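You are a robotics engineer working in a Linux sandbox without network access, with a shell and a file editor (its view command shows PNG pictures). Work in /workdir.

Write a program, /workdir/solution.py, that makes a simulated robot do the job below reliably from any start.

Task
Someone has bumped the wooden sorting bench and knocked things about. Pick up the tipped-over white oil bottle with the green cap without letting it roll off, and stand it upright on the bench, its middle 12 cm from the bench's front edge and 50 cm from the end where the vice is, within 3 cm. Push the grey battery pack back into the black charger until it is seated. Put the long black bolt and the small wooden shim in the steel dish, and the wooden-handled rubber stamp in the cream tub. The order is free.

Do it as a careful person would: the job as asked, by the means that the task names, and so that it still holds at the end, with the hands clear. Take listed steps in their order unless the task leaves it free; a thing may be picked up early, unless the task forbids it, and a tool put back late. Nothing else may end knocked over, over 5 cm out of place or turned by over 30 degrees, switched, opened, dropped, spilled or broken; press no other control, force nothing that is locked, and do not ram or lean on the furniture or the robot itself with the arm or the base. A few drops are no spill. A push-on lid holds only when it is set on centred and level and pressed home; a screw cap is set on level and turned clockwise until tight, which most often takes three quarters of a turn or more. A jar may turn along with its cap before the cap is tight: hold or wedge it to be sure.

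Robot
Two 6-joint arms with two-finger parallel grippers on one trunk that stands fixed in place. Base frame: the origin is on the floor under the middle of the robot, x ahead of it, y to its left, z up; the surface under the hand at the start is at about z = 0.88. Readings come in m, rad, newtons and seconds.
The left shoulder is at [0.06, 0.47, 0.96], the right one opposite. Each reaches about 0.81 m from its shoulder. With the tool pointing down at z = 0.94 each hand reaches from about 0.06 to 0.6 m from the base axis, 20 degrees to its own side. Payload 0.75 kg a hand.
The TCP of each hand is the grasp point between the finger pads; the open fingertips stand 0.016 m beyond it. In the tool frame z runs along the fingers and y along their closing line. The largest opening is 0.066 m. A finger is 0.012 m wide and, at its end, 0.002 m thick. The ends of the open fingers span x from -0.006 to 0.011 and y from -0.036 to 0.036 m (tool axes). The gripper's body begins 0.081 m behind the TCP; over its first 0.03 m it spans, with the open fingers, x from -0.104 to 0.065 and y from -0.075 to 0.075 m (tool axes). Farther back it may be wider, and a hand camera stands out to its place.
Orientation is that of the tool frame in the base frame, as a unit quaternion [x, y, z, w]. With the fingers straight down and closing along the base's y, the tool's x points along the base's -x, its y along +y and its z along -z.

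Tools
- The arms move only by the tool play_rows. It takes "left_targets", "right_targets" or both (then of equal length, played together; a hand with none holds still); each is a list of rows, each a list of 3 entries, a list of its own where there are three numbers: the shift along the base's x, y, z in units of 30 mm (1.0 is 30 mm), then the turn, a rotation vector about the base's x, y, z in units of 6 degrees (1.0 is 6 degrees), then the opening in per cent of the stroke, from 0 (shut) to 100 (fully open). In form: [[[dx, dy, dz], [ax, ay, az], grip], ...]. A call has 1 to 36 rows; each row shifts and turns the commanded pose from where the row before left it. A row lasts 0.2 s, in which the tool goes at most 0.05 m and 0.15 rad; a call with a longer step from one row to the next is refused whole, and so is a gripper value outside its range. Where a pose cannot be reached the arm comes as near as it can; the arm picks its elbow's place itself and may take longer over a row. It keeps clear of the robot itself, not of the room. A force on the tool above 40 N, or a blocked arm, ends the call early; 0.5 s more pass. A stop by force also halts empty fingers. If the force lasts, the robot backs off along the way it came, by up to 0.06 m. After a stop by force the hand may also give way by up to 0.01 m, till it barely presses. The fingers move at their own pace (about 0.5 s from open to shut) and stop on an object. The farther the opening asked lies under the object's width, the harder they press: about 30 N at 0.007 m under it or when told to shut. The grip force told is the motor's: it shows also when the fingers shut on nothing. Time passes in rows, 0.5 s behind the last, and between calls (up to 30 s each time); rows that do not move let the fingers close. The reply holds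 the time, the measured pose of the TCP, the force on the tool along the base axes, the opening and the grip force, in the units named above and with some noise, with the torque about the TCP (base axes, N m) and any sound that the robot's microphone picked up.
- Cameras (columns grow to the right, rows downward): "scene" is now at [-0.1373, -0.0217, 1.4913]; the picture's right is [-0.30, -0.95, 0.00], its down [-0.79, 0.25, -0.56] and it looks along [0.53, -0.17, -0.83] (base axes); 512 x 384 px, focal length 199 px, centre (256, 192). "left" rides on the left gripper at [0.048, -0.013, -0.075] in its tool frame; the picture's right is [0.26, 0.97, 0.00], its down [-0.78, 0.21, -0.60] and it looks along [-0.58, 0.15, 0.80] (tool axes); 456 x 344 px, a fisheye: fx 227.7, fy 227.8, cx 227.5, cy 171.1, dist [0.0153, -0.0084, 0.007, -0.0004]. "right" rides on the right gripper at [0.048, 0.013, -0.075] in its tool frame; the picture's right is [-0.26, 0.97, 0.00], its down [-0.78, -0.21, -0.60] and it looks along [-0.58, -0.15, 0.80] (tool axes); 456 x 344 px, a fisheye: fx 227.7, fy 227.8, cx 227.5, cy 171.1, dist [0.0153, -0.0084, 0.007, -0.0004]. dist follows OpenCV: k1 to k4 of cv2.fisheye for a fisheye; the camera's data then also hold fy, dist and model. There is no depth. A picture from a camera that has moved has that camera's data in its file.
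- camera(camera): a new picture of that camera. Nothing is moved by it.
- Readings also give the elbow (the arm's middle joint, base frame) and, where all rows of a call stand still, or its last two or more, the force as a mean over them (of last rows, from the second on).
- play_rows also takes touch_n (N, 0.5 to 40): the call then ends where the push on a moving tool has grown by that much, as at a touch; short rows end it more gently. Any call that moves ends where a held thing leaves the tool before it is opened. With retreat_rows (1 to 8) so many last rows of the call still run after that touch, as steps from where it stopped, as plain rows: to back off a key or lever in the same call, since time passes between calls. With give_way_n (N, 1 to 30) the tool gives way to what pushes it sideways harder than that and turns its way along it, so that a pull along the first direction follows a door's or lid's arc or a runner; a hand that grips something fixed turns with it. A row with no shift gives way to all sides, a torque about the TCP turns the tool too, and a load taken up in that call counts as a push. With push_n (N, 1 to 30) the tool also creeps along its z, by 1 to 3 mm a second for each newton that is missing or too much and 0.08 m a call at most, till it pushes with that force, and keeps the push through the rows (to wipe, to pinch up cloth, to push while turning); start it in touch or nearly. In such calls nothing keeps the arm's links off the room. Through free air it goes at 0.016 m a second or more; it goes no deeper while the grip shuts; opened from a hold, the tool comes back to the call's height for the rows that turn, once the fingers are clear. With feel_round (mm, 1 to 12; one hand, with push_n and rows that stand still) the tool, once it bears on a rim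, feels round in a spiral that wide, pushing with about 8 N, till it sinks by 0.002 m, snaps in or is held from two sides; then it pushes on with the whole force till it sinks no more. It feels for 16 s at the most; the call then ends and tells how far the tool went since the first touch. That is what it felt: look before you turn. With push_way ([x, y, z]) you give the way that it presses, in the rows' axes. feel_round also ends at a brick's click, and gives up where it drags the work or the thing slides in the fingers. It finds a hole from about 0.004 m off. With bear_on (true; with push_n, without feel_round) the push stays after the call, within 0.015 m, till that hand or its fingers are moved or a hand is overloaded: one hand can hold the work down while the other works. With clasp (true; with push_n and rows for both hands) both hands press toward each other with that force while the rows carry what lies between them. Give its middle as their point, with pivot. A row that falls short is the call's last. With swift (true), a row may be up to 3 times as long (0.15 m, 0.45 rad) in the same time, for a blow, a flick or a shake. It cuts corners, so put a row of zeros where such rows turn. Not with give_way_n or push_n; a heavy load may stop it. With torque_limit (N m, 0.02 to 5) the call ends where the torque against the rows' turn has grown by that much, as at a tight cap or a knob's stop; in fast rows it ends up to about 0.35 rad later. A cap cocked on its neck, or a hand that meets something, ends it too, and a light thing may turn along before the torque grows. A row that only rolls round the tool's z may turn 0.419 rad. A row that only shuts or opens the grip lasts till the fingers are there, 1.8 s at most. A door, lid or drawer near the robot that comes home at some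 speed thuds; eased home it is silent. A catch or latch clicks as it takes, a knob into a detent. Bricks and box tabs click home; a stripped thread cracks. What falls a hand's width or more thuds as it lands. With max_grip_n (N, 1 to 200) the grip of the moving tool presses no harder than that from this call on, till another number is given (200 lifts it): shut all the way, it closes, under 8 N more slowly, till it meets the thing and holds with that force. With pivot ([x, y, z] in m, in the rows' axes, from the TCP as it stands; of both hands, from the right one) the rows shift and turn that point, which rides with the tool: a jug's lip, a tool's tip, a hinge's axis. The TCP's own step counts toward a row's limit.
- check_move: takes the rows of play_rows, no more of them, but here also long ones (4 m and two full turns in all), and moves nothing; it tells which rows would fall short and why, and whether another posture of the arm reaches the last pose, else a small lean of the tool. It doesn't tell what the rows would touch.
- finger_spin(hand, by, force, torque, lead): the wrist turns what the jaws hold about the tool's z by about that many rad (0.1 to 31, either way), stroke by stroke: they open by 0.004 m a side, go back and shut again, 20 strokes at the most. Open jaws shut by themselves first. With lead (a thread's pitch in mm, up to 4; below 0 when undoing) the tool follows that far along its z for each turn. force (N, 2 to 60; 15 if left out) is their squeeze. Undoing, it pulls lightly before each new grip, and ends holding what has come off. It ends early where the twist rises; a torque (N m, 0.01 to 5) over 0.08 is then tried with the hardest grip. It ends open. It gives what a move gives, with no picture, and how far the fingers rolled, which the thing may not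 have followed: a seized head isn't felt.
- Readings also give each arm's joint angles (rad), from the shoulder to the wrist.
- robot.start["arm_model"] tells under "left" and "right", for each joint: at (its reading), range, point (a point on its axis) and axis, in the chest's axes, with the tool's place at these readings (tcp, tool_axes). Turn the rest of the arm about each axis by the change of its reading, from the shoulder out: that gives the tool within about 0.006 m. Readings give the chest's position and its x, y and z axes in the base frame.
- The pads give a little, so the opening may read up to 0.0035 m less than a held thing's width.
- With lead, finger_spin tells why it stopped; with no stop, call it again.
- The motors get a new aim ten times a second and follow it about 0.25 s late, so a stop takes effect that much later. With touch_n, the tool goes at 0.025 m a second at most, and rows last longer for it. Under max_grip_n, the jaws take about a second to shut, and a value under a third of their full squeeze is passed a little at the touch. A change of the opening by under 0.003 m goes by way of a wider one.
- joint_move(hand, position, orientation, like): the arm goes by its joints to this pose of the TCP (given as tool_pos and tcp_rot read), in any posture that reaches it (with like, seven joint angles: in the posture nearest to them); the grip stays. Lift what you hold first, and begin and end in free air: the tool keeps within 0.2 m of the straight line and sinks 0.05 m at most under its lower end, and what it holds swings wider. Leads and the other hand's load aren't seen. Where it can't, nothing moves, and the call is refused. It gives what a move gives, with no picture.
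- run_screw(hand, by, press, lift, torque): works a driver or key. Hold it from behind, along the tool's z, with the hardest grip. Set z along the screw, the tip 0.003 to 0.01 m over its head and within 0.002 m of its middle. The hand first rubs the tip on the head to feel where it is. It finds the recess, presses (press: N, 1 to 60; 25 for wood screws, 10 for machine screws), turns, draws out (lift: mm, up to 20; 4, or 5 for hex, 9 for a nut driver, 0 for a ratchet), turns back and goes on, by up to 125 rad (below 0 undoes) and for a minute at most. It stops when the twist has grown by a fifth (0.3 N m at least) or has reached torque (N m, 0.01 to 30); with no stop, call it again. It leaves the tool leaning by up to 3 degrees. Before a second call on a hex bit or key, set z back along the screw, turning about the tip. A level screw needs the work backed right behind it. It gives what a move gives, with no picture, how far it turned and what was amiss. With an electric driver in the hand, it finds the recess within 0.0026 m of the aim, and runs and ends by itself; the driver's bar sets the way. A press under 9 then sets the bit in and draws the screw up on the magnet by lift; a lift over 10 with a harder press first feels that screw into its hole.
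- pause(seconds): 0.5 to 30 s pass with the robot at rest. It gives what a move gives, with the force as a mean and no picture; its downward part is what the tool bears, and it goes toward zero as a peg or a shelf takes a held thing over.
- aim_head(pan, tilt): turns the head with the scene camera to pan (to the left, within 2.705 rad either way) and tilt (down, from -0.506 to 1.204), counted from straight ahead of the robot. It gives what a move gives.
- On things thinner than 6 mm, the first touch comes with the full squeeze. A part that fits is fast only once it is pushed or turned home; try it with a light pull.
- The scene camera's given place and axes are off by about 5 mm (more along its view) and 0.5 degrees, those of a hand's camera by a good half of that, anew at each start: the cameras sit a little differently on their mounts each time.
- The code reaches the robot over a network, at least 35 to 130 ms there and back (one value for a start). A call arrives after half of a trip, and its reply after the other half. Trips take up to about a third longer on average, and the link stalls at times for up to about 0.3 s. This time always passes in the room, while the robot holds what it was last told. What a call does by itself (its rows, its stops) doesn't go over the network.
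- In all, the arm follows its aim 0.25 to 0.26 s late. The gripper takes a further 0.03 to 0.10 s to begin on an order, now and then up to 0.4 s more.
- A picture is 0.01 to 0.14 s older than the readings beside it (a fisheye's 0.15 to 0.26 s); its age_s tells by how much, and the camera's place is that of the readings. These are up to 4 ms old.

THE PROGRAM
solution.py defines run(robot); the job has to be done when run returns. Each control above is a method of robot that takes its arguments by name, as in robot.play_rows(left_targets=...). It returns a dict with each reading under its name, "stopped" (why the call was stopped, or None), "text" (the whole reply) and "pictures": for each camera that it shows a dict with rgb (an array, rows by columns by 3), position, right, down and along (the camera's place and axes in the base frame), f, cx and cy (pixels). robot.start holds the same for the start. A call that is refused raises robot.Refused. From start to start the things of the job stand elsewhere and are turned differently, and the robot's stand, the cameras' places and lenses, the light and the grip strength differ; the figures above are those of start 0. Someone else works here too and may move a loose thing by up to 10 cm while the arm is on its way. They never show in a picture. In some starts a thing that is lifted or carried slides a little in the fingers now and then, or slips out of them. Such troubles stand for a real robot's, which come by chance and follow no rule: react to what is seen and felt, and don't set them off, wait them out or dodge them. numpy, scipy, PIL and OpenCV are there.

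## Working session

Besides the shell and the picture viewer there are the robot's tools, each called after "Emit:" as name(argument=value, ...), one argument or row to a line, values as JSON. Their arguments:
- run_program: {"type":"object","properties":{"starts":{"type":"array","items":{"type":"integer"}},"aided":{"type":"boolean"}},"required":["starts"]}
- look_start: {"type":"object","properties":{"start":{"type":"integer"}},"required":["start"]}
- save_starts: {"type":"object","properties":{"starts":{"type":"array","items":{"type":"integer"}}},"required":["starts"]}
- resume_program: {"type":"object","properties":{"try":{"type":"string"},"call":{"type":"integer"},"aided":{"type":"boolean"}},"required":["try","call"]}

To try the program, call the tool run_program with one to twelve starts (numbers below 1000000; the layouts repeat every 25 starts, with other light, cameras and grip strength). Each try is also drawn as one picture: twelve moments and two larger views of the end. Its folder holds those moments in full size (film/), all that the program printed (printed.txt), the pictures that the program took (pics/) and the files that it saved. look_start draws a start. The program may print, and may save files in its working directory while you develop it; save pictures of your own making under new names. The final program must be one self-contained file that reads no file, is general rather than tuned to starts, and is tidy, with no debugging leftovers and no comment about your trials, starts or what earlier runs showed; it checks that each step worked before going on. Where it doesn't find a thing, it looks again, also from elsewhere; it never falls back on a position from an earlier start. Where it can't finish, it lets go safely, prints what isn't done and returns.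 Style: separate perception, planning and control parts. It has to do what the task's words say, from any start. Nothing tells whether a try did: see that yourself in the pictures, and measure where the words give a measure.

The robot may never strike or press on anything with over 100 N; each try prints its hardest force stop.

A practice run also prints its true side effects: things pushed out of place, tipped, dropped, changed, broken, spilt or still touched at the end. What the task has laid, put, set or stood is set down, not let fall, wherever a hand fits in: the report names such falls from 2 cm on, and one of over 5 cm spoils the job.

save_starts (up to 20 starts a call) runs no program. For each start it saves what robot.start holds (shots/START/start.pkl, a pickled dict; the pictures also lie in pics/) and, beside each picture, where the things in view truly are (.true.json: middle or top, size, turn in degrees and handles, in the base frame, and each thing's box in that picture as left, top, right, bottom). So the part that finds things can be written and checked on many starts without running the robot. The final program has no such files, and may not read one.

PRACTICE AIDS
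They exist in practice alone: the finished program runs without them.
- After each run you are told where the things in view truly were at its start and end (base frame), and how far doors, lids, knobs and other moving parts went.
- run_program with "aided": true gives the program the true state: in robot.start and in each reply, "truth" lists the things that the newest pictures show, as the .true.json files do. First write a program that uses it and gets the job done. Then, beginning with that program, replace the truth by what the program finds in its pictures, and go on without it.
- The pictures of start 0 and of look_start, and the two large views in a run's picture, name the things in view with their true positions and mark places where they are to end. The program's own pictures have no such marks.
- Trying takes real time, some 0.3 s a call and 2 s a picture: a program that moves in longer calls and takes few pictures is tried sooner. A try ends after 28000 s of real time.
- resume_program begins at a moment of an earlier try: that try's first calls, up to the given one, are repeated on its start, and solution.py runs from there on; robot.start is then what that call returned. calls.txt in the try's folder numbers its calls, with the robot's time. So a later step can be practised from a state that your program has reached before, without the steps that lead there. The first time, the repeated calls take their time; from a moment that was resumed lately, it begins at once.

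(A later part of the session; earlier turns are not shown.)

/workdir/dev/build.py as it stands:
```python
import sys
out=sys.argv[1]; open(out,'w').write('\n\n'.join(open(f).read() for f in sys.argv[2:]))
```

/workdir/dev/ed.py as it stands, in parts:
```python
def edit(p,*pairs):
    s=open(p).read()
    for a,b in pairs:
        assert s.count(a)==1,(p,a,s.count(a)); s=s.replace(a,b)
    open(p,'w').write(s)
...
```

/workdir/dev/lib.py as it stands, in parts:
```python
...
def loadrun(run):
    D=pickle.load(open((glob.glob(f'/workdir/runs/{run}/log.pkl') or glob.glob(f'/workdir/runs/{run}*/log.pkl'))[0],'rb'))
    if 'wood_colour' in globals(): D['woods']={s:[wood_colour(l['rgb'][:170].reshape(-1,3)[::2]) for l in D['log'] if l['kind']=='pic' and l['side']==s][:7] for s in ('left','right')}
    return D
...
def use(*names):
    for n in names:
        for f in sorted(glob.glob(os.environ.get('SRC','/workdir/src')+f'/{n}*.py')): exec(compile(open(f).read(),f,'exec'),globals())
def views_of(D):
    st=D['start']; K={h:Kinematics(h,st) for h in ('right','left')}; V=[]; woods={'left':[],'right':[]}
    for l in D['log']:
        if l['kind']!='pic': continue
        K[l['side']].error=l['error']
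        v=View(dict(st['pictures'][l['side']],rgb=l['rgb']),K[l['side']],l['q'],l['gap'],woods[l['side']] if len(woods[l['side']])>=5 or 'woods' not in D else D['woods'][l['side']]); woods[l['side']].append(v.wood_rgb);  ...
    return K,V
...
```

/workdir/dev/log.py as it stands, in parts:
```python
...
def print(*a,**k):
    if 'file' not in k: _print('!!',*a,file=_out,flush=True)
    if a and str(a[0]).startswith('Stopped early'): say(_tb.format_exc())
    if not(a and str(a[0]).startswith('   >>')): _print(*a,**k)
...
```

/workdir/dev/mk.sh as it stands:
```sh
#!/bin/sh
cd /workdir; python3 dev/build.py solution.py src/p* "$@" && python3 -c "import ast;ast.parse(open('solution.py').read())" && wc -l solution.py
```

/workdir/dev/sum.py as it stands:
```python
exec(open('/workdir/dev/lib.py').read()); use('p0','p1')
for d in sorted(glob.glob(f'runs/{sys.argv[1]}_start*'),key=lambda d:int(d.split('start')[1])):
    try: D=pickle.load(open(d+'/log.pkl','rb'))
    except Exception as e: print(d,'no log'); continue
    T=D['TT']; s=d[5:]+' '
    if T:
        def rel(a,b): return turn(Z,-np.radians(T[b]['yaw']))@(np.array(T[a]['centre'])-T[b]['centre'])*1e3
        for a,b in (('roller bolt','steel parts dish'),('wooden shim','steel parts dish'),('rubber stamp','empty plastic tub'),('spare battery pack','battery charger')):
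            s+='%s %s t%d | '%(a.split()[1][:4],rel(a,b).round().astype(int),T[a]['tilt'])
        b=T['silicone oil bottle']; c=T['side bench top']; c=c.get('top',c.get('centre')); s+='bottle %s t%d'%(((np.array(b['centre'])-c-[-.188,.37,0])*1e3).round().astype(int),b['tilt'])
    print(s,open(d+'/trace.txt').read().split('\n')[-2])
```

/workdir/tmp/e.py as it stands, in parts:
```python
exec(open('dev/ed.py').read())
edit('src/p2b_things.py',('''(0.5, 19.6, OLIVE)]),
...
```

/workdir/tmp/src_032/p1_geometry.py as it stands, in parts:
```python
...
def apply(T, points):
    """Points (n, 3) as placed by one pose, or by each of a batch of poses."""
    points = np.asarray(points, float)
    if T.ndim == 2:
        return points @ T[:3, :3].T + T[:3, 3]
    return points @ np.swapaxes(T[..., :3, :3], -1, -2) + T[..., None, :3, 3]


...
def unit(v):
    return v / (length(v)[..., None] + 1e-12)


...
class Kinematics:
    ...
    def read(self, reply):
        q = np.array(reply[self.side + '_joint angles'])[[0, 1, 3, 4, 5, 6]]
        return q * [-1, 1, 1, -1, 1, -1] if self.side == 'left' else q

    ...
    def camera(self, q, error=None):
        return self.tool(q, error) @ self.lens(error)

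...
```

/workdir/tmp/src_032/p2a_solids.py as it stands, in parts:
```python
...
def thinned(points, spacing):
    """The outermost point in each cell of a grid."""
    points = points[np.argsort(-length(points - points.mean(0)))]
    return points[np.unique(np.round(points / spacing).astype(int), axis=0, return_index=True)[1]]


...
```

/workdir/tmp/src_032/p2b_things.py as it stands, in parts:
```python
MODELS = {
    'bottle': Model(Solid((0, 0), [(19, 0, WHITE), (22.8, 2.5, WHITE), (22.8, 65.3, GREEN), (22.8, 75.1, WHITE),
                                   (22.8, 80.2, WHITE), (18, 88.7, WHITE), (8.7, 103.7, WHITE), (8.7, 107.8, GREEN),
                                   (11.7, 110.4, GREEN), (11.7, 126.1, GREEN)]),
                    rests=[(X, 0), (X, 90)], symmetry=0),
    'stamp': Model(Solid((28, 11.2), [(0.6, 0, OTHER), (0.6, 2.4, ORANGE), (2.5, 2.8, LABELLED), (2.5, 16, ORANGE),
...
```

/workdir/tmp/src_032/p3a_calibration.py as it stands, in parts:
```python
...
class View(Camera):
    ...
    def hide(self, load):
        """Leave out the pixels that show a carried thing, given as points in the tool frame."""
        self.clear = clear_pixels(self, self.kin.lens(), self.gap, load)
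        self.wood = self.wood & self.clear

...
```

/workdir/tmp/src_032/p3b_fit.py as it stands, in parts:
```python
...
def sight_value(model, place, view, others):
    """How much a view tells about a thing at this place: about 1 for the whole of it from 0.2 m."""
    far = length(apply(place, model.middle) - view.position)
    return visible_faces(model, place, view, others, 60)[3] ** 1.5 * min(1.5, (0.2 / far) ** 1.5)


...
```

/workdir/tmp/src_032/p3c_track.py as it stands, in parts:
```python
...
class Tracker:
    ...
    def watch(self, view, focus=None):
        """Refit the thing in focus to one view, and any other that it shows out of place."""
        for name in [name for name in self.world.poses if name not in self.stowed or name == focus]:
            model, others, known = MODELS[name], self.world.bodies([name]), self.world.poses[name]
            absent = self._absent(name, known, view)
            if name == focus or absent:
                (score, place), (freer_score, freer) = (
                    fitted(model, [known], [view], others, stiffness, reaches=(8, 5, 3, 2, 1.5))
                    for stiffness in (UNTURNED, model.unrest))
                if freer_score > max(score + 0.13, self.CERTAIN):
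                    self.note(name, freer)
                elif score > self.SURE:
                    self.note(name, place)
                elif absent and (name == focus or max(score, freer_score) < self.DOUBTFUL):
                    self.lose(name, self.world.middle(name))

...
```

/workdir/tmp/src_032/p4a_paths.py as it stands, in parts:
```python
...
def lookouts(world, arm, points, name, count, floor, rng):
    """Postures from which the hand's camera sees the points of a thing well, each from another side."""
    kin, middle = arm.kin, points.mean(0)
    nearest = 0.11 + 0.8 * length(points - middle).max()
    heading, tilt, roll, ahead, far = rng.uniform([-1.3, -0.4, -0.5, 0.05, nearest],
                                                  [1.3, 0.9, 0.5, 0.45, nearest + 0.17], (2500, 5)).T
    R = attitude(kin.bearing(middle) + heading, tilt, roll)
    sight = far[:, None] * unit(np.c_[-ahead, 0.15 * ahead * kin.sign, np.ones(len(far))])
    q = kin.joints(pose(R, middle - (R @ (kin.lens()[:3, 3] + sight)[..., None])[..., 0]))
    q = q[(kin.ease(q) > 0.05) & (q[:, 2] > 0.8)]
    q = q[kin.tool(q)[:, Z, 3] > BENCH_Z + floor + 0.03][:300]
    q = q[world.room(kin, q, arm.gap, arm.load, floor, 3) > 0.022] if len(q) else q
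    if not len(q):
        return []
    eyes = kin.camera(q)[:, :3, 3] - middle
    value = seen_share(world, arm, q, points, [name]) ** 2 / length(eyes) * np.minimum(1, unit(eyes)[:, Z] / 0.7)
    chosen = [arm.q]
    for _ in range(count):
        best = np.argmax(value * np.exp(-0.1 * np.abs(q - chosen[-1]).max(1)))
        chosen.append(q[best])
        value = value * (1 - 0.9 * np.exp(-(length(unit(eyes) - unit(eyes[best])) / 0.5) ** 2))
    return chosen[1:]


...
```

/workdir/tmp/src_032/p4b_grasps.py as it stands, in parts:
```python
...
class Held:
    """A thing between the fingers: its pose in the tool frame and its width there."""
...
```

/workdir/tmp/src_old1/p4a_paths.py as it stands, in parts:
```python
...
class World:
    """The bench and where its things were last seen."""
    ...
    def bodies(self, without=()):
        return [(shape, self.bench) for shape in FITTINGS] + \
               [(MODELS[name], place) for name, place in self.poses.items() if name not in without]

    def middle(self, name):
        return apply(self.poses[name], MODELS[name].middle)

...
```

View /workdir/tmp/s.png

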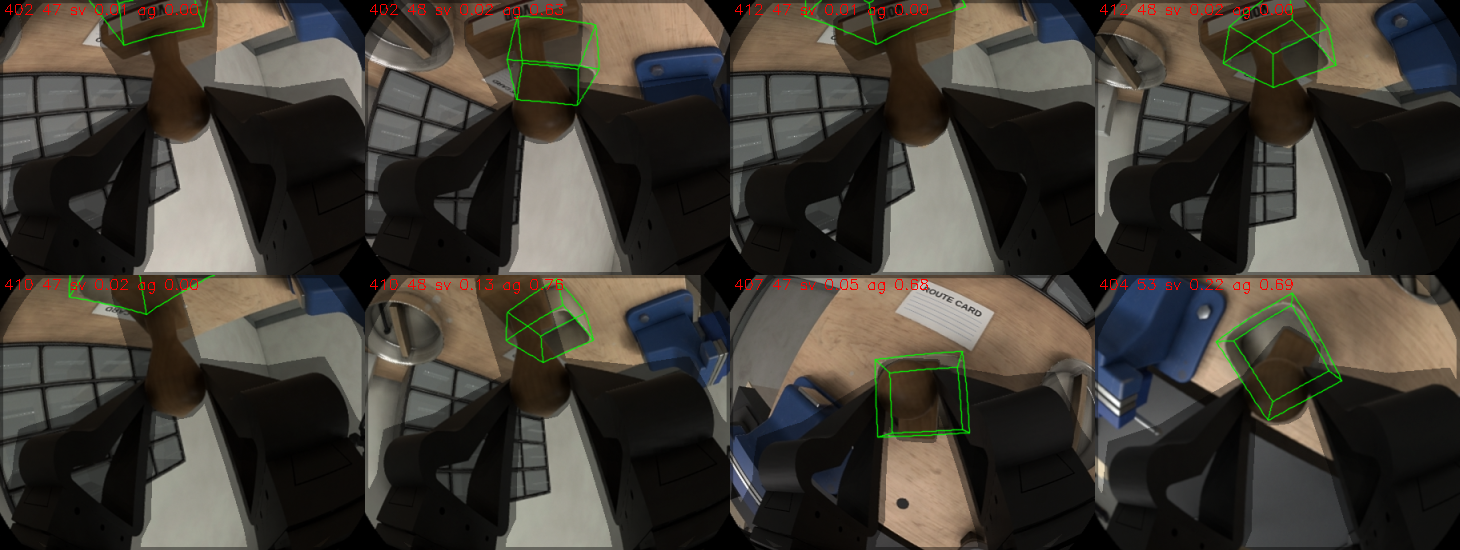

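```bash
cd /workdir; python3 - <<'E'
exec(open('dev/ed.py').read())
edit('src/p4a_paths.py',
('''    """Postures from which the hand's camera sees the points of a thing well, each from another side."""
''','''    """Postures from which the hand's camera sees the points of a thing well, each from another side.

    A hand that holds something has to look past it.
    """
'''),
('''    sight = far[:, None] * unit(np.c_[-ahead, 0.15 * ahead * kin.sign, np.ones(len(far))])
''','''    aside = 0.15 * ahead * kin.sign + (rng.uniform(-0.9, 0.9, len(far)) if arm.held else 0)
    sight = far[:, None] * unit(np.c_[-ahead, aside, np.ones(len(far))])
'''))
edit('src/p3c_track.py',
('''        """Refit the thing in focus to one view, and any other that it shows out of place."""
''','''        """Refit the thing in focus to one view, unless that shows a mere sliver, and any other that is out of place."""
'''),
('''            if name == focus or absent:
''','''            if absent or name == focus and sight_value(model, known, view, others) > 0.08:
'''))
E
cat > tmp/v.py <<'E'
exec(open('/workdir/dev/lib.py').read()); use('p0','p1','p2','p3','p4')
import types
for run,i in (('031_start402',47),('032_start412',47),('032_start410',47),('031_start407',47),('031_start404',53),('032_start413',47),('032_start408',47),('030_start309',58)):
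    D=loadrun(run); K,V=views_of(D)
    v=V[i]; L=v.log; n,pl,wd=L['held']; held=Held(n,pl,wd)
    w=World(D['bench']); w.poses=dict(L['poses']); oth=w.bodies(['tub'])
    arm=types.SimpleNamespace(kin=v.kin,lens=v,gap=v.gap,load=held.points,held=held,q=v.q)
    pts=apply(w.poses['tub'],thinned(MODELS['tub'].hull,0.025)); out=[]
    v.hide(held.points)
    for seed in range(3):
        q=lookouts(w,arm,pts,'tub',1,0.03,np.random.default_rng(seed))
        v.pose=v.kin.camera(q[0]); out.append((round(sight_value(MODELS['tub'],w.poses['tub'],v,oth),2),round(float(unit(v.position-w.middle('tub'))[Z]),2),round(float(np.abs(q[0]-arm.q).max()),2)))
    print(run,out)
E
python3 tmp/v.py; sed -n 1,170p src/p5_control.py
```

```text
031_start402 [(np.float64(0.53), 0.7, 0.59), (np.float64(0.53), 0.63, 0.35), (np.float64(0.56), 0.67, 0.43)]
032_start412 [(np.float64(0.53), 0.7, 0.61), (np.float64(0.5), 0.65, 1.11), (np.float64(0.87), 0.51, 0.39)]
032_start410 [(np.float64(0.62), 0.66, 1.25), (np.float64(0.68), 0.67, 0.44), (np.float64(0.62), 0.65, 0.37)]
031_start407 [(np.float64(0.66), 0.67, 2.07), (np.float64(0.83), 0.68, 2.21), (np.float64(1.15), 0.52, 1.37)]
031_start404 [(np.float64(1.01), 0.69, 2.39), (np.float64(0.8), 0.75, 1.85), (np.float64(0.9), 0.62, 1.3)]
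032_start413 [(np.float64(0.65), 0.56, 0.23), (np.float64(0.6), 0.62, 0.52), (np.float64(0.79), 0.52, 0.86)]
032_start408 [(np.float64(1.01), 0.69, 2.46), (np.float64(0.8), 0.75, 1.96), (np.float64(0.84), 0.76, 2.39)]
030_start309 [(np.float64(0.94), 0.7, 0.42), (np.float64(0.85), 0.81, 1.82), (np.float64(0.78), 0.71, 0.39)]
# ======================================================================================
# Control
# ======================================================================================


class Setback(Exception):
    """A step cannot go on as planned; the message tells what was seen or felt."""


class Arm:
    """Moves one arm along paths of joint readings, works its fingers and takes its pictures.

    Friction leaves each joint a dead band round its aim, and weight shifts that band. The arm leads each joint by
    half the band in the way that it is to turn, takes the lead back on arrival and learns the rest from the readings.
    """

    ROW_SHIFT, ROW_TURN, ROWS_PER_CALL = 0.03, np.radians(6), 36
    STRETCHED = 0.8

    def __init__(self, robot, side):
        self.robot, self.side = robot, side
        self.kin = Kinematics(side, robot.start)
        self.lens = Camera(robot.start['pictures'][side], np.eye(4))
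        self.woods = []
        self.opening, self.held = MAX_GAP, None
        self.correction, self.snaps = np.zeros(6), 0
        self._note(robot.start)
        self.aim, self.aim_known = self.q.copy(), np.ones(6, bool)

    def _note(self, reply):
        self.reply = reply
        self.q = self.kin.read(reply)
        self.gap = max(reply[self.side + '_finger_gap'], 0.0)
        self.snaps += any(line.startswith('heard') and ('snap' in line or 'click' in line)
                          for line in reply['text'].splitlines())

    @property
    def tool(self):
        """Where the tool is, by the readings and the latest picture."""
        return nudged(self.kin.tool(self.q), self.correction)

    @property
    def load(self):
        return self.held and self.held.points

    def posture(self, goal):
        return self.kin.joints(nudged(goal, -self.correction), LONGEST_REACH)

    def _aim_for(self, q, lead):
        """The aim that leaves the joints at q; lead is 1 for one that turns up, -1 down and 0 for one at rest."""
        elbow, wrist, tool = self.kin.links(q)
        out, forearm, lever = length((wrist + tool[:3, 3])[:2] / 2), unit(wrist - elbow), np.cross(UP, tool[:3, Z])
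        sag = [0, 3.19 * out - 0.12, 0.37, 0.51 * lever @ forearm,
               0.31 * lever @ unit(np.cross(forearm, tool[:3, Z])), 0]
        return q + np.radians(lead * [0.14, 0.32 + 1.6 * out, 0.49, 0.13, 0.21, 0.24] - sag)

    def play(self, steps):
        """Play steps of the commanded pose; returns why the robot stopped, or None."""
        grip = float(np.clip(100 * self.opening / MAX_GAP, 0, 100))
        rows = [[(s[:3] / self.ROW_SHIFT).tolist(), (s[3:] / self.ROW_TURN).tolist(), grip] for s in steps]
        for i in range(0, len(rows), self.ROWS_PER_CALL):
            try:
                self._note(self.robot.play_rows(**{self.side + '_targets': rows[i:i + self.ROWS_PER_CALL]}))
                trouble = self.reply['stopped']
            except self.robot.Refused as refusal:
                trouble = str(refusal)
            if trouble:
                self.aim, self.aim_known = self.q.copy(), np.zeros(6, bool)
                return trouble
        return None

    def _timed(self, path, pace):
        """The path cut into rows that start and end gently and go at most pace each."""
        places = self.kin.nominal(path)
        steps = difference(places[1:], places[:-1])
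        cost = np.max([length(steps[:, :3]), 0.3 * length(steps[:, 3:]), 0.4 * np.abs(np.diff(path[:, 2]))], 0)
        way = np.r_[0, np.cumsum(cost + 1e-9)]
        count = int(way[-1] / pace) + 1
        speed = np.r_[1, np.full(count, 2), 1] if count > 1 else np.ones(1)
        marks = np.r_[0, np.cumsum(speed)] / speed.sum() * way[-1]
        return np.stack([np.interp(marks, way, joint) for joint in path.T], -1)

    def _drive(self, path, pace):
        """Play a path once; returns why the robot stopped, or None, and the joints' leads at the end."""
        path = self._timed(np.vstack([self.q, path]), pace)
        lead, aims = np.zeros(6), [self.aim]
        for a, b in zip(path, path[1:]):
            lead = np.clip(lead + (b - a) / 0.001, -1, 1)
            aim = self._aim_for(b, lead)
            step = difference(self.kin.nominal(aim), self.kin.nominal(aims[-1]))
            parts = int(max(length(step[:3]) / 0.045, length(step[3:]) / 0.135)) + 1
            aims += list(np.linspace(aims[-1], aim, parts + 1)[1:])
        self.aim = self._aim_for(path[-1], np.zeros(6))
        places = self.kin.nominal(np.array(aims + aims[-1:] * 2 + [self.aim]))
        return self.play(difference(places[1:], places[:-1])), lead

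    def follow(self, path, pace=0.012, contact=False):
        """Go along a path of joint readings. With contact the arm is expected to be held up on the way.

        In a nearly straight arm the shoulder's friction alone reads as a force that stops it, so there it goes on.
        """
        path, start = np.asarray(path), self.q
        if not np.isfinite(path).all():
            raise Setback('the arm cannot reach there')
        for _ in range(4):
            stopped, lead = self._drive(path, pace)
            if not stopped or 'force on the tool' not in stopped or self.q[2] > self.STRETCHED:
                break
            path = path[min(np.argmin(length(path - self.q)) + 1, len(path) - 1):]
        if stopped:
            raise Setback('the arm stopped: ' + stopped)
        if not contact:
            miss, driven = self.q - path[-1], np.abs(lead) > 0.99
            trust = np.where(self.aim_known & (np.abs(miss) < 0.015), 0.5, 1.0)
            self.aim = self.aim + miss * trust * driven
            self.aim_known |= driven & (np.ptp(np.vstack([start, path]), axis=0) > 0.03)

    def step_to(self, goal, point=Gripper.PAD, contact=False):
        """One small move to a pose, minding a point of the tool most.

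        The shoulder sticks hardest, so the other joints do it wherever that leans the tool only a little.
        """
        offset, weights = pose(p=point), np.array([1 / 0.3 / MM] * 3 + [1 / 0.01] * 3)
        miss = difference(goal @ offset, self.tool @ offset)
        here = self.kin.tool(self.q) @ offset
        slope = difference(self.kin.tool(self.q + 1e-5 * np.eye(6)) @ offset, here).T / 1e-5
        step = np.linalg.lstsq(slope * weights[:, None] * [1, 0, 1, 1, 1, 1], miss * weights, rcond=1e-6)[0]
        goal_q = self.q + step if length(miss[3:] - slope[3:] @ step) < 0.02 else self.posture(goal)
        if not self.kin.freedom(goal_q) > -0.08:
            raise Setback('the arm cannot reach there')
        self.follow([goal_q], contact=contact)

    def settle(self, goal, point=Gripper.PAD, tolerance=1.0 * MM, tries=4):
        """Close in on a nearby pose until a point of the tool is within the tolerance."""
        former = np.inf
        for _ in range(tries):
            miss = difference(goal @ pose(p=point), self.tool @ pose(p=point))
            if length(miss[:3]) < tolerance and length(miss[3:]) < 0.025:
                return
            if length(miss[:3]) > max(0.011, 0.7 * former):
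                self.relax()
                raise Setback('something holds the hand up')
            former = length(miss[:3])
            self.step_to(goal, point)

    def sink_to(self, goal):
        """Come down the last bit to a pose, aiming a little deeper while friction holds the arm above it."""
        deeper = 0.0
        for _ in range(3):
            self.step_to(shifted(goal, -deeper * UP), contact=True)
            short = (self.tool - goal)[Z, 3]
            if short < 1.2 * MM:
                return
            deeper += min(short, 3.5 * MM)

    def relax(self):
        """Stop pushing, and stay where the arm is."""
        self.follow([self.q], contact=True)

    def set_opening(self, opening):
        opening = min(opening, MAX_GAP)
        if abs(opening - self.opening) > MM:
            self.opening = opening
            self.play(np.zeros((1, 6)))

    def picture(self):
        picture = self.robot.camera(camera=self.side)['pictures'][self.side]
        view = View(picture, self.kin, self.q, self.gap, self.woods)
        self.woods.append(view.wood_rgb)
        return view
```

```bash
cd /workdir; python3 - <<'E'
exec(open('dev/ed.py').read())
edit('src/p4a_paths.py',
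('''np.exp(-0.1 * np.abs(q - chosen[-1]).max(1)))''','''np.exp(-(0.4 if arm.held else 0.1) * np.abs(q - chosen[-1]).max(1)))'''))
E
python3 tmp/v.py | sed 's/np.float64//g'; awk 'length>120{print FILENAME": "FNR}' src/*; dev/mk.sh dev/log.py
```

```text
031_start402 [((0.65), 0.56, 0.35), ((0.53), 0.63, 0.35), ((0.62), 0.65, 0.32)]
032_start412 [((0.53), 0.7, 0.61), ((0.7), 0.58, 0.3), ((0.87), 0.51, 0.39)]
032_start410 [((0.56), 0.62, 0.36), ((0.68), 0.67, 0.44), ((0.62), 0.65, 0.37)]
031_start407 [((0.79), 0.49, 1.41), ((0.9), 0.54, 1.6), ((1.15), 0.52, 1.37)]
031_start404 [((0.79), 0.74, 1.75), ((0.8), 0.75, 1.85), ((0.9), 0.62, 1.3)]
032_start413 [((0.65), 0.56, 0.23), ((0.6), 0.62, 0.52), ((0.59), 0.55, 0.35)]
032_start408 [((1.01), 0.69, 2.46), ((0.8), 0.75, 1.96), ((1.15), 0.52, 1.27)]
030_start309 [((0.94), 0.7, 0.42), ((0.7), 0.59, 0.2), ((0.78), 0.71, 0.39)]
2807 solution.py
```

Emit:
run_program(
  starts=[413,415,416,417,418,419,420,421],
  aided=true,
)

```text
start 413: the program ran to its end; ended at 508 s after 219 calls; force stops 0; side effects: none; picture: runs/033_start413/film.png
truly, at the start (base frame, m): battery charger middle [0.575, -0.217, 0.911], turned -129.0 degrees; roller bolt middle [0.432, -0.005, 0.884], turned -90.0 degrees; steel parts dish middle [0.592, -0.037, 0.901], turned -165.0 degrees; wooden shim middle [0.332, -0.167, 0.89], turned -28.0 degrees; silicone oil bottle middle [0.394, -0.387, 0.902], turned 2.0 degrees; side bench top top [0.588, -0.47, 0.88], turned -90.0 degrees; rubber stamp middle [0.4, -0.27, 0.919], turned -90.0 degrees; empty plastic tub middle [0.459, 0.157, 0.91], turned 38.0 degrees; vice jaw middle [0.283, 0.27, 0.95], slid to -0.0 (shut 0.0, open 0.08); vice screw bar middle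 [0.208, 0.27, 0.926], turned to -0.0 degrees (shut 0.0, open 200.0); spare battery pack middle [0.34, -0.02, 0.907], turned -90.0 degrees; lid middle [0.394, -0.444, 0.902], turned 2.0 degrees
truly, at the end (base frame, m): battery charger middle [0.573, -0.217, 0.909], turned -129.0 degrees; steel parts dish middle [0.592, -0.037, 0.901], turned -165.0 degrees; wooden shim middle [0.596, -0.041, 0.904], turned 59.0 degrees; silicone oil bottle middle [0.4, -0.101, 0.941], turned -30.0 degrees; side bench top top [0.588, -0.47, 0.88], turned -90.0 degrees; rubber stamp middle [0.417, 0.105, 0.923], turned -46.0 degrees; empty plastic tub middle [0.415, 0.106, 0.91], turned 41.0 degrees; ink pad middle [0.36, -0.63, 0.888], turned -90.0 degrees; motor test switch middle [0.48, -0.75, 0.951], turned to 0.0 degrees (shut 0.0, open 60.0); parts scale tare button middle [0.514, -0.505, 0.899], slid to -0.0 (shut 0.0, open 0.002)
truly, parts that move: vice jaw slides from 0 (shut) to 80 (open) mm: -0 at the start, -0 to -0 on the way, -0 at the end; vice screw bar turns from 0 (shut) to 200 (open) degrees: -0 at the start, -0 to -0 on the way, -0 at the end; motor test switch turns from 0 (shut) to 60 (open) degrees: 0 at the start, 0 to 0 on the way, 0 at the end; second left small parts cabinet drawer slides from 0 (shut) to 125 (open) mm: 0 at the start, 0 to 0 on the way, 0 at the end; top left small parts cabinet drawer slides from 0 (shut) to 125 (open) mm: 0 at the start, 0 to 0 on the way, 0 at the end; second second small parts cabinet drawer slides from 0 (shut) to 125 (open) mm: 0 at the start, 0 to 0 on the way, 0 at the end; top second small parts cabinet drawer slides from 0 (shut) to 125 (open) mm: 0 at the start, 0 to 0 on the way, 0 at the end; top right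 small parts cabinet drawer slides from 0 (shut) to 125 (open) mm: 0 at the start, 0 to 0 on the way, 0 at the end
Starting the step afresh: the tub is not where it was.

start 415: the program ran to its end; ended at 622 s after 258 calls; force stops 0; side effects: none; picture: runs/033_start415/film.png
truly, at the start (base frame, m): battery charger middle [0.702, -0.166, 0.912], turned 172.0 degrees; roller bolt middle [0.482, 0.045, 0.884], turned -90.0 degrees; steel parts dish middle [0.608, -0.005, 0.901], turned 89.0 degrees; wooden shim middle [0.397, -0.092, 0.89], turned -156.0 degrees; silicone oil bottle middle [0.444, -0.337, 0.902], turned 2.0 degrees; side bench top top [0.638, -0.42, 0.88], turned -90.0 degrees; rubber stamp middle [0.45, -0.219, 0.919], turned -90.0 degrees; empty plastic tub middle [0.491, 0.172, 0.91], turned -131.0 degrees; vice jaw middle [0.333, 0.32, 0.95], slid to -0.0 (shut 0.0, open 0.08); vice screw bar middle [0.258, 0.32, 0.926], turned to -0.0 degrees (shut 0.0, open 200.0); ink pad middle [0.41, -0.58, 0.888], turned -90.0 degrees; motor test switch middle [0.53, -0.7, 0.951], turned to 0.0 degrees (shut 0.0, open 60.0)
truly, at the end (base frame, m): battery charger middle [0.702, -0.165, 0.911], turned 171.0 degrees; roller bolt middle [0.614, -0.005, 0.898], turned -109.0 degrees; steel parts dish middle [0.608, -0.005, 0.901], turned 89.0 degrees; wooden shim middle [0.607, -0.005, 0.91], turned -136.0 degrees; silicone oil bottle middle [0.45, -0.052, 0.941], turned 29.0 degrees; side bench top top [0.638, -0.42, 0.88], turned -90.0 degrees; rubber stamp middle [0.492, 0.172, 0.923], turned -46.0 degrees; empty plastic tub middle [0.491, 0.172, 0.91], turned -131.0 degrees; ink pad middle [0.41, -0.58,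 0.888], turned -90.0 degrees; motor test switch middle [0.53, -0.7, 0.951], turned to 0.0 degrees (shut 0.0, open 60.0); vice screw bar middle [0.258, 0.32, 0.926], turned to -0.0 degrees (shut 0.0, open 200.0); vice jaw middle [0.333, 0.32, 0.95], slid to -0.0 (shut 0.0, open 0.08)
truly, parts that move: vice jaw slides from 0 (shut) to 80 (open) mm: -0 at the start, -0 to -0 on the way, -0 at the end; vice screw bar turns from 0 (shut) to 200 (open) degrees: -0 at the start, -0 to -0 on the way, -0 at the end; motor test switch turns from 0 (shut) to 60 (open) degrees: 0 at the start, 0 to 0 on the way, 0 at the end; top left small parts cabinet drawer slides from 0 (shut) to 125 (open) mm: 0 at the start, 0 to 0 on the way, 0 at the end; second left small parts cabinet drawer slides from 0 (shut) to 125 (open) mm: 0 at the start, 0 to 0 on the way, 0 at the end; top second small parts cabinet drawer slides from 0 (shut) to 125 (open) mm: 0 at the start, 0 to 0 on the way, 0 at the end; second second small parts cabinet drawer slides from 0 (shut) to 125 (open) mm: 0 at the start, 0 to 0 on the way, 0 at the end; left side bench drawer slides from 0 (shut) to 385 (open) mm: 0 at the start, 0 to 0 on the way, 0 at the end

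start 416: the program ran to its end; ended at 497 s after 206 calls; force stops 0; side effects: none; picture: runs/033_start416/film.png
truly, at the start (base frame, m): battery charger middle [0.595, -0.327, 0.904], turned -121.0 degrees; roller bolt middle [0.382, -0.055, 0.884], turned -90.0 degrees; steel parts dish middle [0.604, -0.052, 0.901], turned -54.0 degrees; wooden shim middle [0.329, -0.178, 0.89], turned -153.0 degrees; silicone oil bottle middle [0.344, -0.437, 0.902], turned 2.0 degrees; side bench top top [0.538, -0.52, 0.88], turned -90.0 degrees; rubber stamp middle [0.35, -0.32, 0.919], turned -90.0 degrees; empty plastic tub middle [0.319, 0.047, 0.91], turned 154.0 degrees; lid middle [0.344, -0.494, 0.902], turned 2.0 degrees; vice jaw middle [0.233, 0.22, 0.95], slid to -0.0 (shut 0.0, open 0.08); spare battery pack middle [0.29, -0.07, 0.907], turned -90.0 degrees; vice screw bar middle [0.158, 0.22, 0.926], turned to -0.0 degrees (shut 0.0, open 200.0); parts scale middle [0.55, -0.5, 0.889], turned -90.0 degrees
truly, at the end (base frame, m): battery charger middle [0.595, -0.327, 0.904], turned -120.0 degrees; roller bolt middle [0.606, -0.048, 0.898], turned 144.0 degrees; steel parts dish middle [0.604, -0.052, 0.901], turned -54.0 degrees; wooden shim middle [0.617, -0.061, 0.905], turned -123.0 degrees; silicone oil bottle middle [0.349, -0.154, 0.941], turned 179.0 degrees; side bench top top [0.538, -0.52, 0.88], turned -90.0 degrees; rubber stamp middle [0.319, 0.049, 0.923], turned -136.0 degrees; empty plastic tub middle [0.319, 0.047, 0.91], turned 154.0 degrees; ink pad middle [0.31, -0.68, 0.888], turned -90.0 degrees; motor test switch middle [0.43, -0.8, 0.951], turned to 0.0 degrees (shut 0.0, open 60.0); parts scale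 tare button middle [0.464, -0.555, 0.899], slid to -0.0 (shut 0.0, open 0.002)
truly, parts that move: vice jaw slides from 0 (shut) to 80 (open) mm: -0 at the start, -0 to -0 on the way, -0 at the end; vice screw bar turns from 0 (shut) to 200 (open) degrees: -0 at the start, -0 to -0 on the way, -0 at the end; motor test switch turns from 0 (shut) to 60 (open) degrees: 0 at the start, 0 to 0 on the way, 0 at the end; second second small parts cabinet drawer slides from 0 (shut) to 125 (open) mm: 0 at the start, 0 to 0 on the way, 0 at the end; second left small parts cabinet drawer slides from 0 (shut) to 125 (open) mm: 0 at the start, 0 to 0 on the way, 0 at the end; top second small parts cabinet drawer slides from 0 (shut) to 125 (open) mm: 0 at the start, 0 to 0 on the way, 0 at the end; top left small parts cabinet drawer slides from 0 (shut) to 125 (open) mm: 0 at the start, 0 to 0 on the way, 0 at the end; third second small parts cabinet drawer slides from 0 (shut) to 125 (open) mm: 0 at the start, 0 to 0 on the way, 0 at the end

start 417: the program ran to its end; ended at 497 s after 211 calls; force stops 0; side effects: none; picture: runs/033_start417/film.png
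truly, at the start (base frame, m): battery charger middle [0.583, -0.266, 0.904], turned -128.0 degrees; roller bolt middle [0.432, -0.005, 0.884], turned -90.0 degrees; steel parts dish middle [0.629, -0.066, 0.901], turned 72.0 degrees; wooden shim middle [0.314, -0.256, 0.89], turned -116.0 degrees; silicone oil bottle middle [0.394, -0.387, 0.902], turned 2.0 degrees; side bench top top [0.588, -0.47, 0.88], turned -90.0 degrees; rubber stamp middle [0.4, -0.269, 0.919], turned -90.0 degrees; empty plastic tub middle [0.396, 0.125, 0.91], turned -21.0 degrees; vice jaw middle [0.283, 0.27, 0.95], slid to -0.0 (shut 0.0, open 0.08); lid middle [0.394, -0.444, 0.902], turned 2.0 degrees; vice screw bar middle [0.208, 0.27, 0.926], turned to -0.0 degrees (shut 0.0, open 200.0); spare battery pack middle [0.34, -0.02, 0.907], turned -90.0 degrees; parts scale middle [0.6, -0.45, 0.889], turned -90.0 degrees; ink pad middle [0.36, -0.63, 0.888], turned -90.0 degrees
truly, at the end (base frame, m): battery charger middle [0.583, -0.266, 0.904], turned -127.0 degrees; roller bolt middle [0.629, -0.067, 0.898], turned -37.0 degrees; steel parts dish middle [0.629, -0.066, 0.901], turned 72.0 degrees; wooden shim middle [0.628, -0.067, 0.911], turned 14.0 degrees; silicone oil bottle middle [0.401, -0.102, 0.941], turned 151.0 degrees; side bench top top [0.588, -0.47, 0.88], turned -90.0 degrees; rubber stamp middle [0.396, 0.125, 0.923], turned 166.0 degrees; empty plastic tub middle [0.396, 0.125, 0.91], turned -21.0 degrees; ink pad middle [0.36, -0.63, 0.888], turned -90.0 degrees; motor test switch middle [0.48, -0.75, 0.951], turned to 0.0 degrees (shut 0.0, open 60.0); parts scale tare button middle [0.514, -0.505, 0.899], slid to -0.0 (shut 0.0, open 0.002)
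truly, parts that move: vice jaw slides from 0 (shut) to 80 (open) mm: -0 at the start, -0 to -0 on the way, -0 at the end; vice screw bar turns from 0 (shut) to 200 (open) degrees: -0 at the start, -0 to -0 on the way, -0 at the end; motor test switch turns from 0 (shut) to 60 (open) degrees: 0 at the start, 0 to 0 on the way, 0 at the end; second left small parts cabinet drawer slides from 0 (shut) to 125 (open) mm: 0 at the start, 0 to 0 on the way, 0 at the end; top left small parts cabinet drawer slides from 0 (shut) to 125 (open) mm: 0 at the start, 0 to 0 on the way, 0 at the end; second second small parts cabinet drawer slides from 0 (shut) to 125 (open) mm: 0 at the start, 0 to 0 on the way, 0 at the end; top right small parts cabinet drawer slides from 0 (shut) to 125 (open) mm: 0 at the start, 0 to 0 on the way, 0 at the end; second right small parts cabinet drawer slides from 0 (shut) to 125 (open) mm: 0 at the start, 0 to 0 on the way, 0 at the end

start 418: the program ran to its end; ended at 463 s after 199 calls; force stops 0; side effects: none; picture: runs/033_start418/film.png
truly, at the start (base frame, m): battery charger middle [0.659, -0.276, 0.904], turned -62.0 degrees; roller bolt middle [0.432, -0.005, 0.884], turned -90.0 degrees; steel parts dish middle [0.635, -0.046, 0.901], turned 118.0 degrees; wooden shim middle [0.406, -0.102, 0.89], turned 108.0 degrees; silicone oil bottle middle [0.394, -0.387, 0.902], turned 2.0 degrees; side bench top top [0.588, -0.47, 0.88], turned -90.0 degrees; rubber stamp middle [0.4, -0.27, 0.919], turned -90.0 degrees; empty plastic tub middle [0.464, 0.122, 0.91], turned 96.0 degrees; vice jaw middle [0.283, 0.27, 0.95], slid to -0.0 (shut 0.0, open 0.08); ink pad middle [0.36, -0.63, 0.888], turned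 -90.0 degrees; vice screw bar middle [0.208, 0.27, 0.926], turned to -0.0 degrees (shut 0.0, open 200.0); motor test switch middle [0.48, -0.75, 0.951], turned to 0.0 degrees (shut 0.0, open 60.0); lid middle [0.394, -0.444, 0.902], turned 2.0 degrees
truly, at the end (base frame, m): battery charger middle [0.659, -0.277, 0.904], turned -62.0 degrees; roller bolt middle [0.637, -0.088, 0.899], turned -63.0 degrees; steel parts dish middle [0.635, -0.046, 0.901], turned 118.0 degrees; wooden shim middle [0.63, -0.042, 0.904], turned 45.0 degrees; silicone oil bottle middle [0.399, -0.103, 0.941], turned 30.0 degrees; side bench top top [0.588, -0.47, 0.88], turned -90.0 degrees; rubber stamp middle [0.467, 0.119, 0.923], turned 30.0 degrees; empty plastic tub middle [0.464, 0.122, 0.91], turned 96.0 degrees; ink pad middle [0.36, -0.63, 0.888], turned -90.0 degrees; motor test switch middle [0.48, -0.75, 0.951], turned to 0.0 degrees (shut 0.0, open 60.0); parts scale tare button middle [0.514, -0.505, 0.899], slid to -0.0 (shut 0.0, open 0.002); vice jaw middle [0.283, 0.27, 0.95], slid to -0.0 (shut 0.0, open 0.08)
truly, parts that move: vice jaw slides from 0 (shut) to 80 (open) mm: -0 at the start, -0 to -0 on the way, -0 at the end; vice screw bar turns from 0 (shut) to 200 (open) degrees: -0 at the start, -0 to -0 on the way, -0 at the end; motor test switch turns from 0 (shut) to 60 (open) degrees: 0 at the start, 0 to 0 on the way, 0 at the end; second left small parts cabinet drawer slides from 0 (shut) to 125 (open) mm: 0 at the start, 0 to 0 on the way, 0 at the end; top left small parts cabinet drawer slides from 0 (shut) to 125 (open) mm: 0 at the start, 0 to 0 on the way, 0 at the end; second second small parts cabinet drawer slides from 0 (shut) to 125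 (open) mm: 0 at the start, 0 to 0 on the way, 0 at the end; left side bench drawer slides from 0 (shut) to 385 (open) mm: 0 at the start, 0 to 0 on the way, 0 at the end; top right small parts cabinet drawer slides from 0 (shut) to 125 (open) mm: 0 at the start, 0 to 0 on the way, 0 at the end

start 419: the program ran to its end; ended at 548 s after 228 calls; force stops 0; side effects: none; picture: runs/033_start419/film.png
truly, at the start (base frame, m): battery charger middle [0.564, -0.104, 0.904], turned -47.0 degrees; roller bolt middle [0.482, 0.145, 0.884], turned -90.0 degrees; steel parts dish middle [0.67, 0.114, 0.901], turned -92.0 degrees; wooden shim middle [0.458, 0.038, 0.89], turned 52.0 degrees; silicone oil bottle middle [0.444, -0.237, 0.902], turned 2.0 degrees; side bench top top [0.638, -0.32, 0.88], turned -90.0 degrees; rubber stamp middle [0.45, -0.119, 0.919], turned -90.0 degrees; empty plastic tub middle [0.477, 0.24, 0.91], turned 10.0 degrees; spare battery pack middle [0.39, 0.13, 0.907], turned -90.0 degrees; ink pad middle [0.41, -0.48, 0.888], turned -90.0 degrees; motor test switch middle [0.53, -0.6, 0.951], turned to 0.0 degrees (shut 0.0, open 60.0); vice jaw middle [0.333, 0.42, 0.95], slid to -0.0 (shut 0.0, open 0.08); vice screw bar middle [0.258, 0.42, 0.926], turned to -0.0 degrees (shut 0.0, open 200.0); yellow flywheel guard middle [0.621, -0.816, 0.97], turned to -0.0 degrees (shut 0.0, open 100.0); motor flywheel middle [0.645, -0.775, 0.95], turned to 0.0 degrees (shut 0.0, open 360.0)
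truly, at the end (base frame, m): battery charger middle [0.564, -0.105, 0.904], turned -48.0 degrees; roller bolt middle [0.656, 0.102, 0.899], turned 63.0 degrees; steel parts dish middle [0.67, 0.114, 0.901], turned -92.0 degrees; wooden shim middle [0.672, 0.12, 0.901], turned 163.0 degrees; silicone oil bottle middle [0.45, 0.048, 0.941], turned 30.0 degrees; side bench top top [0.638, -0.32, 0.88], turned -90.0 degrees; rubber stamp middle [0.478, 0.239, 0.923], turned -32.0 degrees; empty plastic tub middle [0.477, 0.24, 0.91], turned 10.0 degrees; vice screw bar middle [0.258, 0.42, 0.926], turned to -0.0 degrees (shut 0.0, open 200.0); vice jaw middle [0.333, 0.42, 0.95], slid to -0.0 (shut 0.0, open 0.08); ink pad middle [0.41, -0.48, 0.888], turned -90.0 degrees; motor test switch middle [0.53, -0.6, 0.951], turned to 0.0 degrees (shut 0.0, open 60.0)
truly, parts that move: motor test switch turns from 0 (shut) to 60 (open) degrees: 0 at the start, 0 to 0 on the way, 0 at the end; vice jaw slides from 0 (shut) to 80 (open) mm: -0 at the start, -0 to -0 on the way, -0 at the end; vice screw bar turns from 0 (shut) to 200 (open) degrees: -0 at the start, -0 to -0 on the way, -0 at the end; yellow flywheel guard turns from 0 (shut) to 100 (open) degrees: -0 at the start, -0 to -0 on the way, -0 at the end; motor flywheel turns from 0 (shut) to 360 (open) degrees: 0 at the start, 0 to 0 on the way, 0 at the end; second left small parts cabinet drawer slides from 0 (shut) to 125 (open) mm: 0 at the start, 0 to 0 on the way, 0 at the end; top left small parts cabinet drawer slides from 0 (shut) to 125 (open) mm: 0 at the start, 0 to 0 on the way, 0 at the end; second second small parts cabinet drawer slides from 0 (shut) to 125 (open) mm: 0 at the start, 0 to 0 on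 the way, 0 at the end

start 420: the program ran to its end; ended at 490 s after 213 calls; force stops 0; side effects: none; picture: runs/033_start420/film.png
truly, at the start (base frame, m): battery charger middle [0.715, -0.301, 0.904], turned -83.0 degrees; roller bolt middle [0.482, -0.055, 0.884], turned -90.0 degrees; steel parts dish middle [0.676, -0.102, 0.901], turned -45.0 degrees; wooden shim middle [0.487, -0.215, 0.89], turned 153.0 degrees; silicone oil bottle middle [0.444, -0.437, 0.902], turned 2.0 degrees; side bench top top [0.638, -0.52, 0.88], turned -90.0 degrees; rubber stamp middle [0.45, -0.319, 0.919], turned -90.0 degrees; empty plastic tub middle [0.491, 0.071, 0.91], turned -76.0 degrees; vice jaw middle [0.333, 0.22, 0.95], slid to -0.0 (shut 0.0, open 0.08); spare battery pack middle [0.39, -0.07, 0.907], turned -90.0 degrees; vice screw bar middle [0.258, 0.22, 0.926], turned to -0.0 degrees (shut 0.0, open 200.0)
truly, at the end (base frame, m): battery charger middle [0.715, -0.301, 0.904], turned -83.0 degrees; roller bolt middle [0.679, -0.151, 0.899], turned 100.0 degrees; steel parts dish middle [0.676, -0.102, 0.901], turned -45.0 degrees; wooden shim middle [0.674, -0.099, 0.904], turned -149.0 degrees; silicone oil bottle middle [0.451, -0.152, 0.941], turned 150.0 degrees; side bench top top [0.638, -0.52, 0.88], turned -90.0 degrees; rubber stamp middle [0.492, 0.073, 0.923], turned 60.0 degrees; empty plastic tub middle [0.491, 0.071, 0.91], turned -77.0 degrees; ink pad middle [0.41, -0.68, 0.888], turned -90.0 degrees; motor test switch middle [0.53, -0.8, 0.951], turned to 0.0 degrees (shut 0.0, open 60.0)
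truly, parts that move: vice jaw slides from 0 (shut) to 80 (open) mm: -0 at the start, -0 to -0 on the way, -0 at the end; vice screw bar turns from 0 (shut) to 200 (open) degrees: -0 at the start, -0 to -0 on the way, -0 at the end; motor test switch turns from 0 (shut) to 60 (open) degrees: 0 at the start, 0 to 0 on the way, 0 at the end; second left small parts cabinet drawer slides from 0 (shut) to 125 (open) mm: 0 at the start, 0 to 0 on the way, 0 at the end; top left small parts cabinet drawer slides from 0 (shut) to 125 (open) mm: 0 at the start, 0 to 0 on the way, 0 at the end; second second small parts cabinet drawer slides from 0 (shut) to 125 (open) mm: 0 at the start, 0 to 0 on the way, 0 at the end; third left small parts cabinet drawer slides from 0 (shut) to 125 (open) mm: 0 at the start, 0 to 0 on the way, 0 at the end; top second small parts cabinet drawer slides from 0 (shut) to 125 (open) mm: 0 at the start, 0 to 0 on the way, 0 at the end

start 421: the program ran to its end; ended at 479 s after 206 calls; force stops 0; side effects: none; picture: runs/033_start421/film.png
truly, at the start (base frame, m): battery charger middle [0.634, -0.228, 0.904], turned -123.0 degrees; roller bolt middle [0.432, -0.005, 0.884], turned -90.0 degrees; steel parts dish middle [0.577, 0.016, 0.901], turned -154.0 degrees; wooden shim middle [0.297, -0.216, 0.89], turned 80.0 degrees; silicone oil bottle middle [0.394, -0.387, 0.902], turned 2.0 degrees; side bench top top [0.588, -0.47, 0.88], turned -90.0 degrees; rubber stamp middle [0.4, -0.269, 0.919], turned -90.0 degrees; empty plastic tub middle [0.343, 0.086, 0.91], turned -9.0 degrees; vice jaw middle [0.283, 0.27, 0.95], slid to -0.0 (shut 0.0, open 0.08); vice screw bar middle [0.208, 0.27, 0.926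], turned to -0.0 degrees (shut 0.0, open 200.0); lid middle [0.394, -0.444, 0.902], turned 2.0 degrees; spare battery pack middle [0.34, -0.02, 0.907], turned -90.0 degrees; parts scale middle [0.6, -0.45, 0.889], turned -90.0 degrees
truly, at the end (base frame, m): battery charger middle [0.634, -0.229, 0.904], turned -122.0 degrees; roller bolt middle [0.564, 0.029, 0.898], turned -124.0 degrees; steel parts dish middle [0.577, 0.016, 0.901], turned -154.0 degrees; wooden shim middle [0.573, 0.016, 0.912], turned -134.0 degrees; silicone oil bottle middle [0.4, -0.101, 0.941], turned 89.0 degrees; side bench top top [0.588, -0.47, 0.88], turned -90.0 degrees; rubber stamp middle [0.343, 0.084, 0.923], turned -165.0 degrees; empty plastic tub middle [0.343, 0.086, 0.91], turned -9.0 degrees; ink pad middle [0.36, -0.63, 0.888], turned -90.0 degrees; motor test switch middle [0.48, -0.75, 0.951], turned to 0.0 degrees (shut 0.0, open 60.0); parts scale tare button middle [0.514, -0.505, 0.899], slid to -0.0 (shut 0.0, open 0.002)
truly, parts that move: vice jaw slides from 0 (shut) to 80 (open) mm: -0 at the start, -0 to -0 on the way, -0 at the end; vice screw bar turns from 0 (shut) to 200 (open) degrees: -0 at the start, -0 to -0 on the way, -0 at the end; motor test switch turns from 0 (shut) to 60 (open) degrees: 0 at the start, 0 to 0 on the way, 0 at the end; second left small parts cabinet drawer slides from 0 (shut) to 125 (open) mm: 0 at the start, 0 to 0 on the way, 0 at the end; top left small parts cabinet drawer slides from 0 (shut) to 125 (open) mm: 0 at the start, 0 to 0 on the way, 0 at the end; second second small parts cabinet drawer slides from 0 (shut) to 125 (open) mm: 0 at the start, 0 to 0 on the way, 0 at the end; top second small parts cabinet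 drawer slides from 0 (shut) to 125 (open) mm: 0 at the start, 0 to 0 on the way, 0 at the end; top right small parts cabinet drawer slides from 0 (shut) to 125 (open) mm: 0 at the start, 0 to 0 on the way, 0 at the end
```

```bash
cd /workdir; python3 dev/sum.py 033; for s in 413 415 416 417 418 419 420 421; do echo "== $s"; grep -h "tub\b" runs/033_start$s/trace.txt | grep "look #" | cut -c1-12,50-; grep -h "^!!\|SLID\|RELAY" runs/033_start$s/trace.txt; done
```

```text
033_start413 bolt [ 12 -13  -3] t87 | shim [-3  5  3] t0 | stam [ 1 -2 13] t0 | batt [ 0 18 25] t5 | bottle [ 0 -1 61] t0 calls 219 pics 79 real 496 t 507.7
033_start415 bolt [ 0 -6 -3] t86 | shim [0 1 9] t6 | stam [-1  1 13] t0 | batt [ 0 17 25] t6 | bottle [ 0 -2 61] t0 calls 258 pics 86 real 556 t 622.5
033_start416 bolt [-2  4 -3] t86 | shim [15  5  4] t55 | stam [ 1 -2 13] t0 | batt [ 1 20 23] t0 | bottle [-1 -4 61] t0 calls 206 pics 71 real 485 t 496.9
033_start417 bolt [-1  0 -3] t86 | shim [-1  1 10] t4 | stam [ 0  0 13] t0 | batt [ 0 20 23] t0 | bottle [ 1 -2 61] t0 calls 211 pics 73 real 489 t 497.2
033_start418 bolt [-38  18  -2] t86 | shim [6 3 3] t0 | stam [-3 -3 13] t0 | batt [ 0 21 23] t0 | bottle [-1 -3 61] t0 calls 199 pics 72 real 466 t 462.5
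033_start419 bolt [ 12 -14  -2] t86 | shim [-6  2  0] t85 | stam [ 1 -1 13] t0 | batt [ 0 19 23] t0 | bottle [ 0 -2 61] t0 calls 228 pics 80 real 517 t 547.9
033_start420 bolt [ 37 -33  -2] t86 | shim [-4  1  3] t0 | stam [-2  1 13] t0 | batt [ 0 20 23] t0 | bottle [ 1 -2 61] t0 calls 213 pics 74 real 464 t 489.5
033_start421 bolt [  6 -17  -3] t86 | shim [ 4 -2 11] t6 | stam [ 0 -2 13] t0 | batt [-1 20 23] t0 | bottle [ 0 -1 61] t0 calls 206 pics 71 real 476 t 478.6
== 413
   look #42 LOST tub
   look #55 tub 0.6 (0.60)
!! Starting the step afresh: the tub is not where it was.
   held battery score 0.54 ('SLID', [2.6, 0.2, 4.0, 0.9, -24.0, -0.2]) gap 44.6
== 415
   look #54 tub 0.4 (0.56)
   plan stamp right RELAY cost 0.6 tilt 15 15 q2 1.49 0.98 open 53
   plan stamp right RELAY cost 0.6 tilt 15 16 q2 1.55 0.99 open 53
   plan battery right RELAY cost 3.5 tilt 45 45 q2 1.40 1.21 open 66
   plan battery right RELAY cost 3.5 tilt 45 45 q2 1.40 1.21 open 66
   held battery score 0.70 ('SLID', [0.0, 0.2, 1.0, 0.6, -78.1, -0.4]) gap 44.5
   held battery score 0.68 ('SLID', [1.5, 0.1, 2.3, 0.3, -0.1, -0.4]) gap 44.3
== 416
   look #47 tub 1.0 (0.81)
   held shim score 0.39 ('SLID', [-2.4, 0.6, 2.4, -1.0, -157.5, 2.2]) gap 10.7
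== 417
   look #47 tub unchanged
   look #48 tub 0.6 (0.70)
   look #49 tub unchanged
== 418
   look #47 tub 1.3 (0.73)
   held battery score 0.67 ('SLID', [0.9, 0.1, 3.3, 0.2, -74.8, -0.0]) gap 49.2
   held bottle score 0.64 ('SLID', [2.6, 0.2, 1.9, -1.7, -49.3, 1.5]) gap 44.1
== 419
   look #47 tub unchanged
   look #48 tub 0.9 (0.74)
   look #49 tub unchanged
   plan battery left RELAY cost 2.1 tilt 20 20 q2 1.62 0.90 open 66
   plan battery left RELAY cost 2.1 tilt 20 20 q2 1.06 0.91 open 66
== 420
   look #47 tub 0.2 (0.80)
   held shim score 0.72 ('SLID', [0.5, 0.4, 2.8, 0.8, -14.2, 1.2]) gap 10.8
   held battery score 0.60 ('SLID', [1.8, 0.2, 4.8, 0.7, -96.8, -0.8]) gap 49.7
   held bottle score 0.60 ('SLID', [3.6, 0.2, 4.3, -0.5, -16.5, 0.5]) gap 43.7
== 421
   look #47 tub 1.9 (0.80)
   held stamp score 0.84 ('SLID', [1.2, 0.1, 0.1, 0.1, 36.8, 0.2]) gap 30.0
```

```bash
cd /workdir; rm -rf tmp/src_033; cp -r src tmp/src_033; dev/mk.sh; cp solution.py tmp/plain_034.py; grep -n "truth\|pickle\|open(" solution.py; md5sum solution.py
```

```text
2714 solution.py
e13ccae3d462b53497d9db49919b1286  solution.py
```

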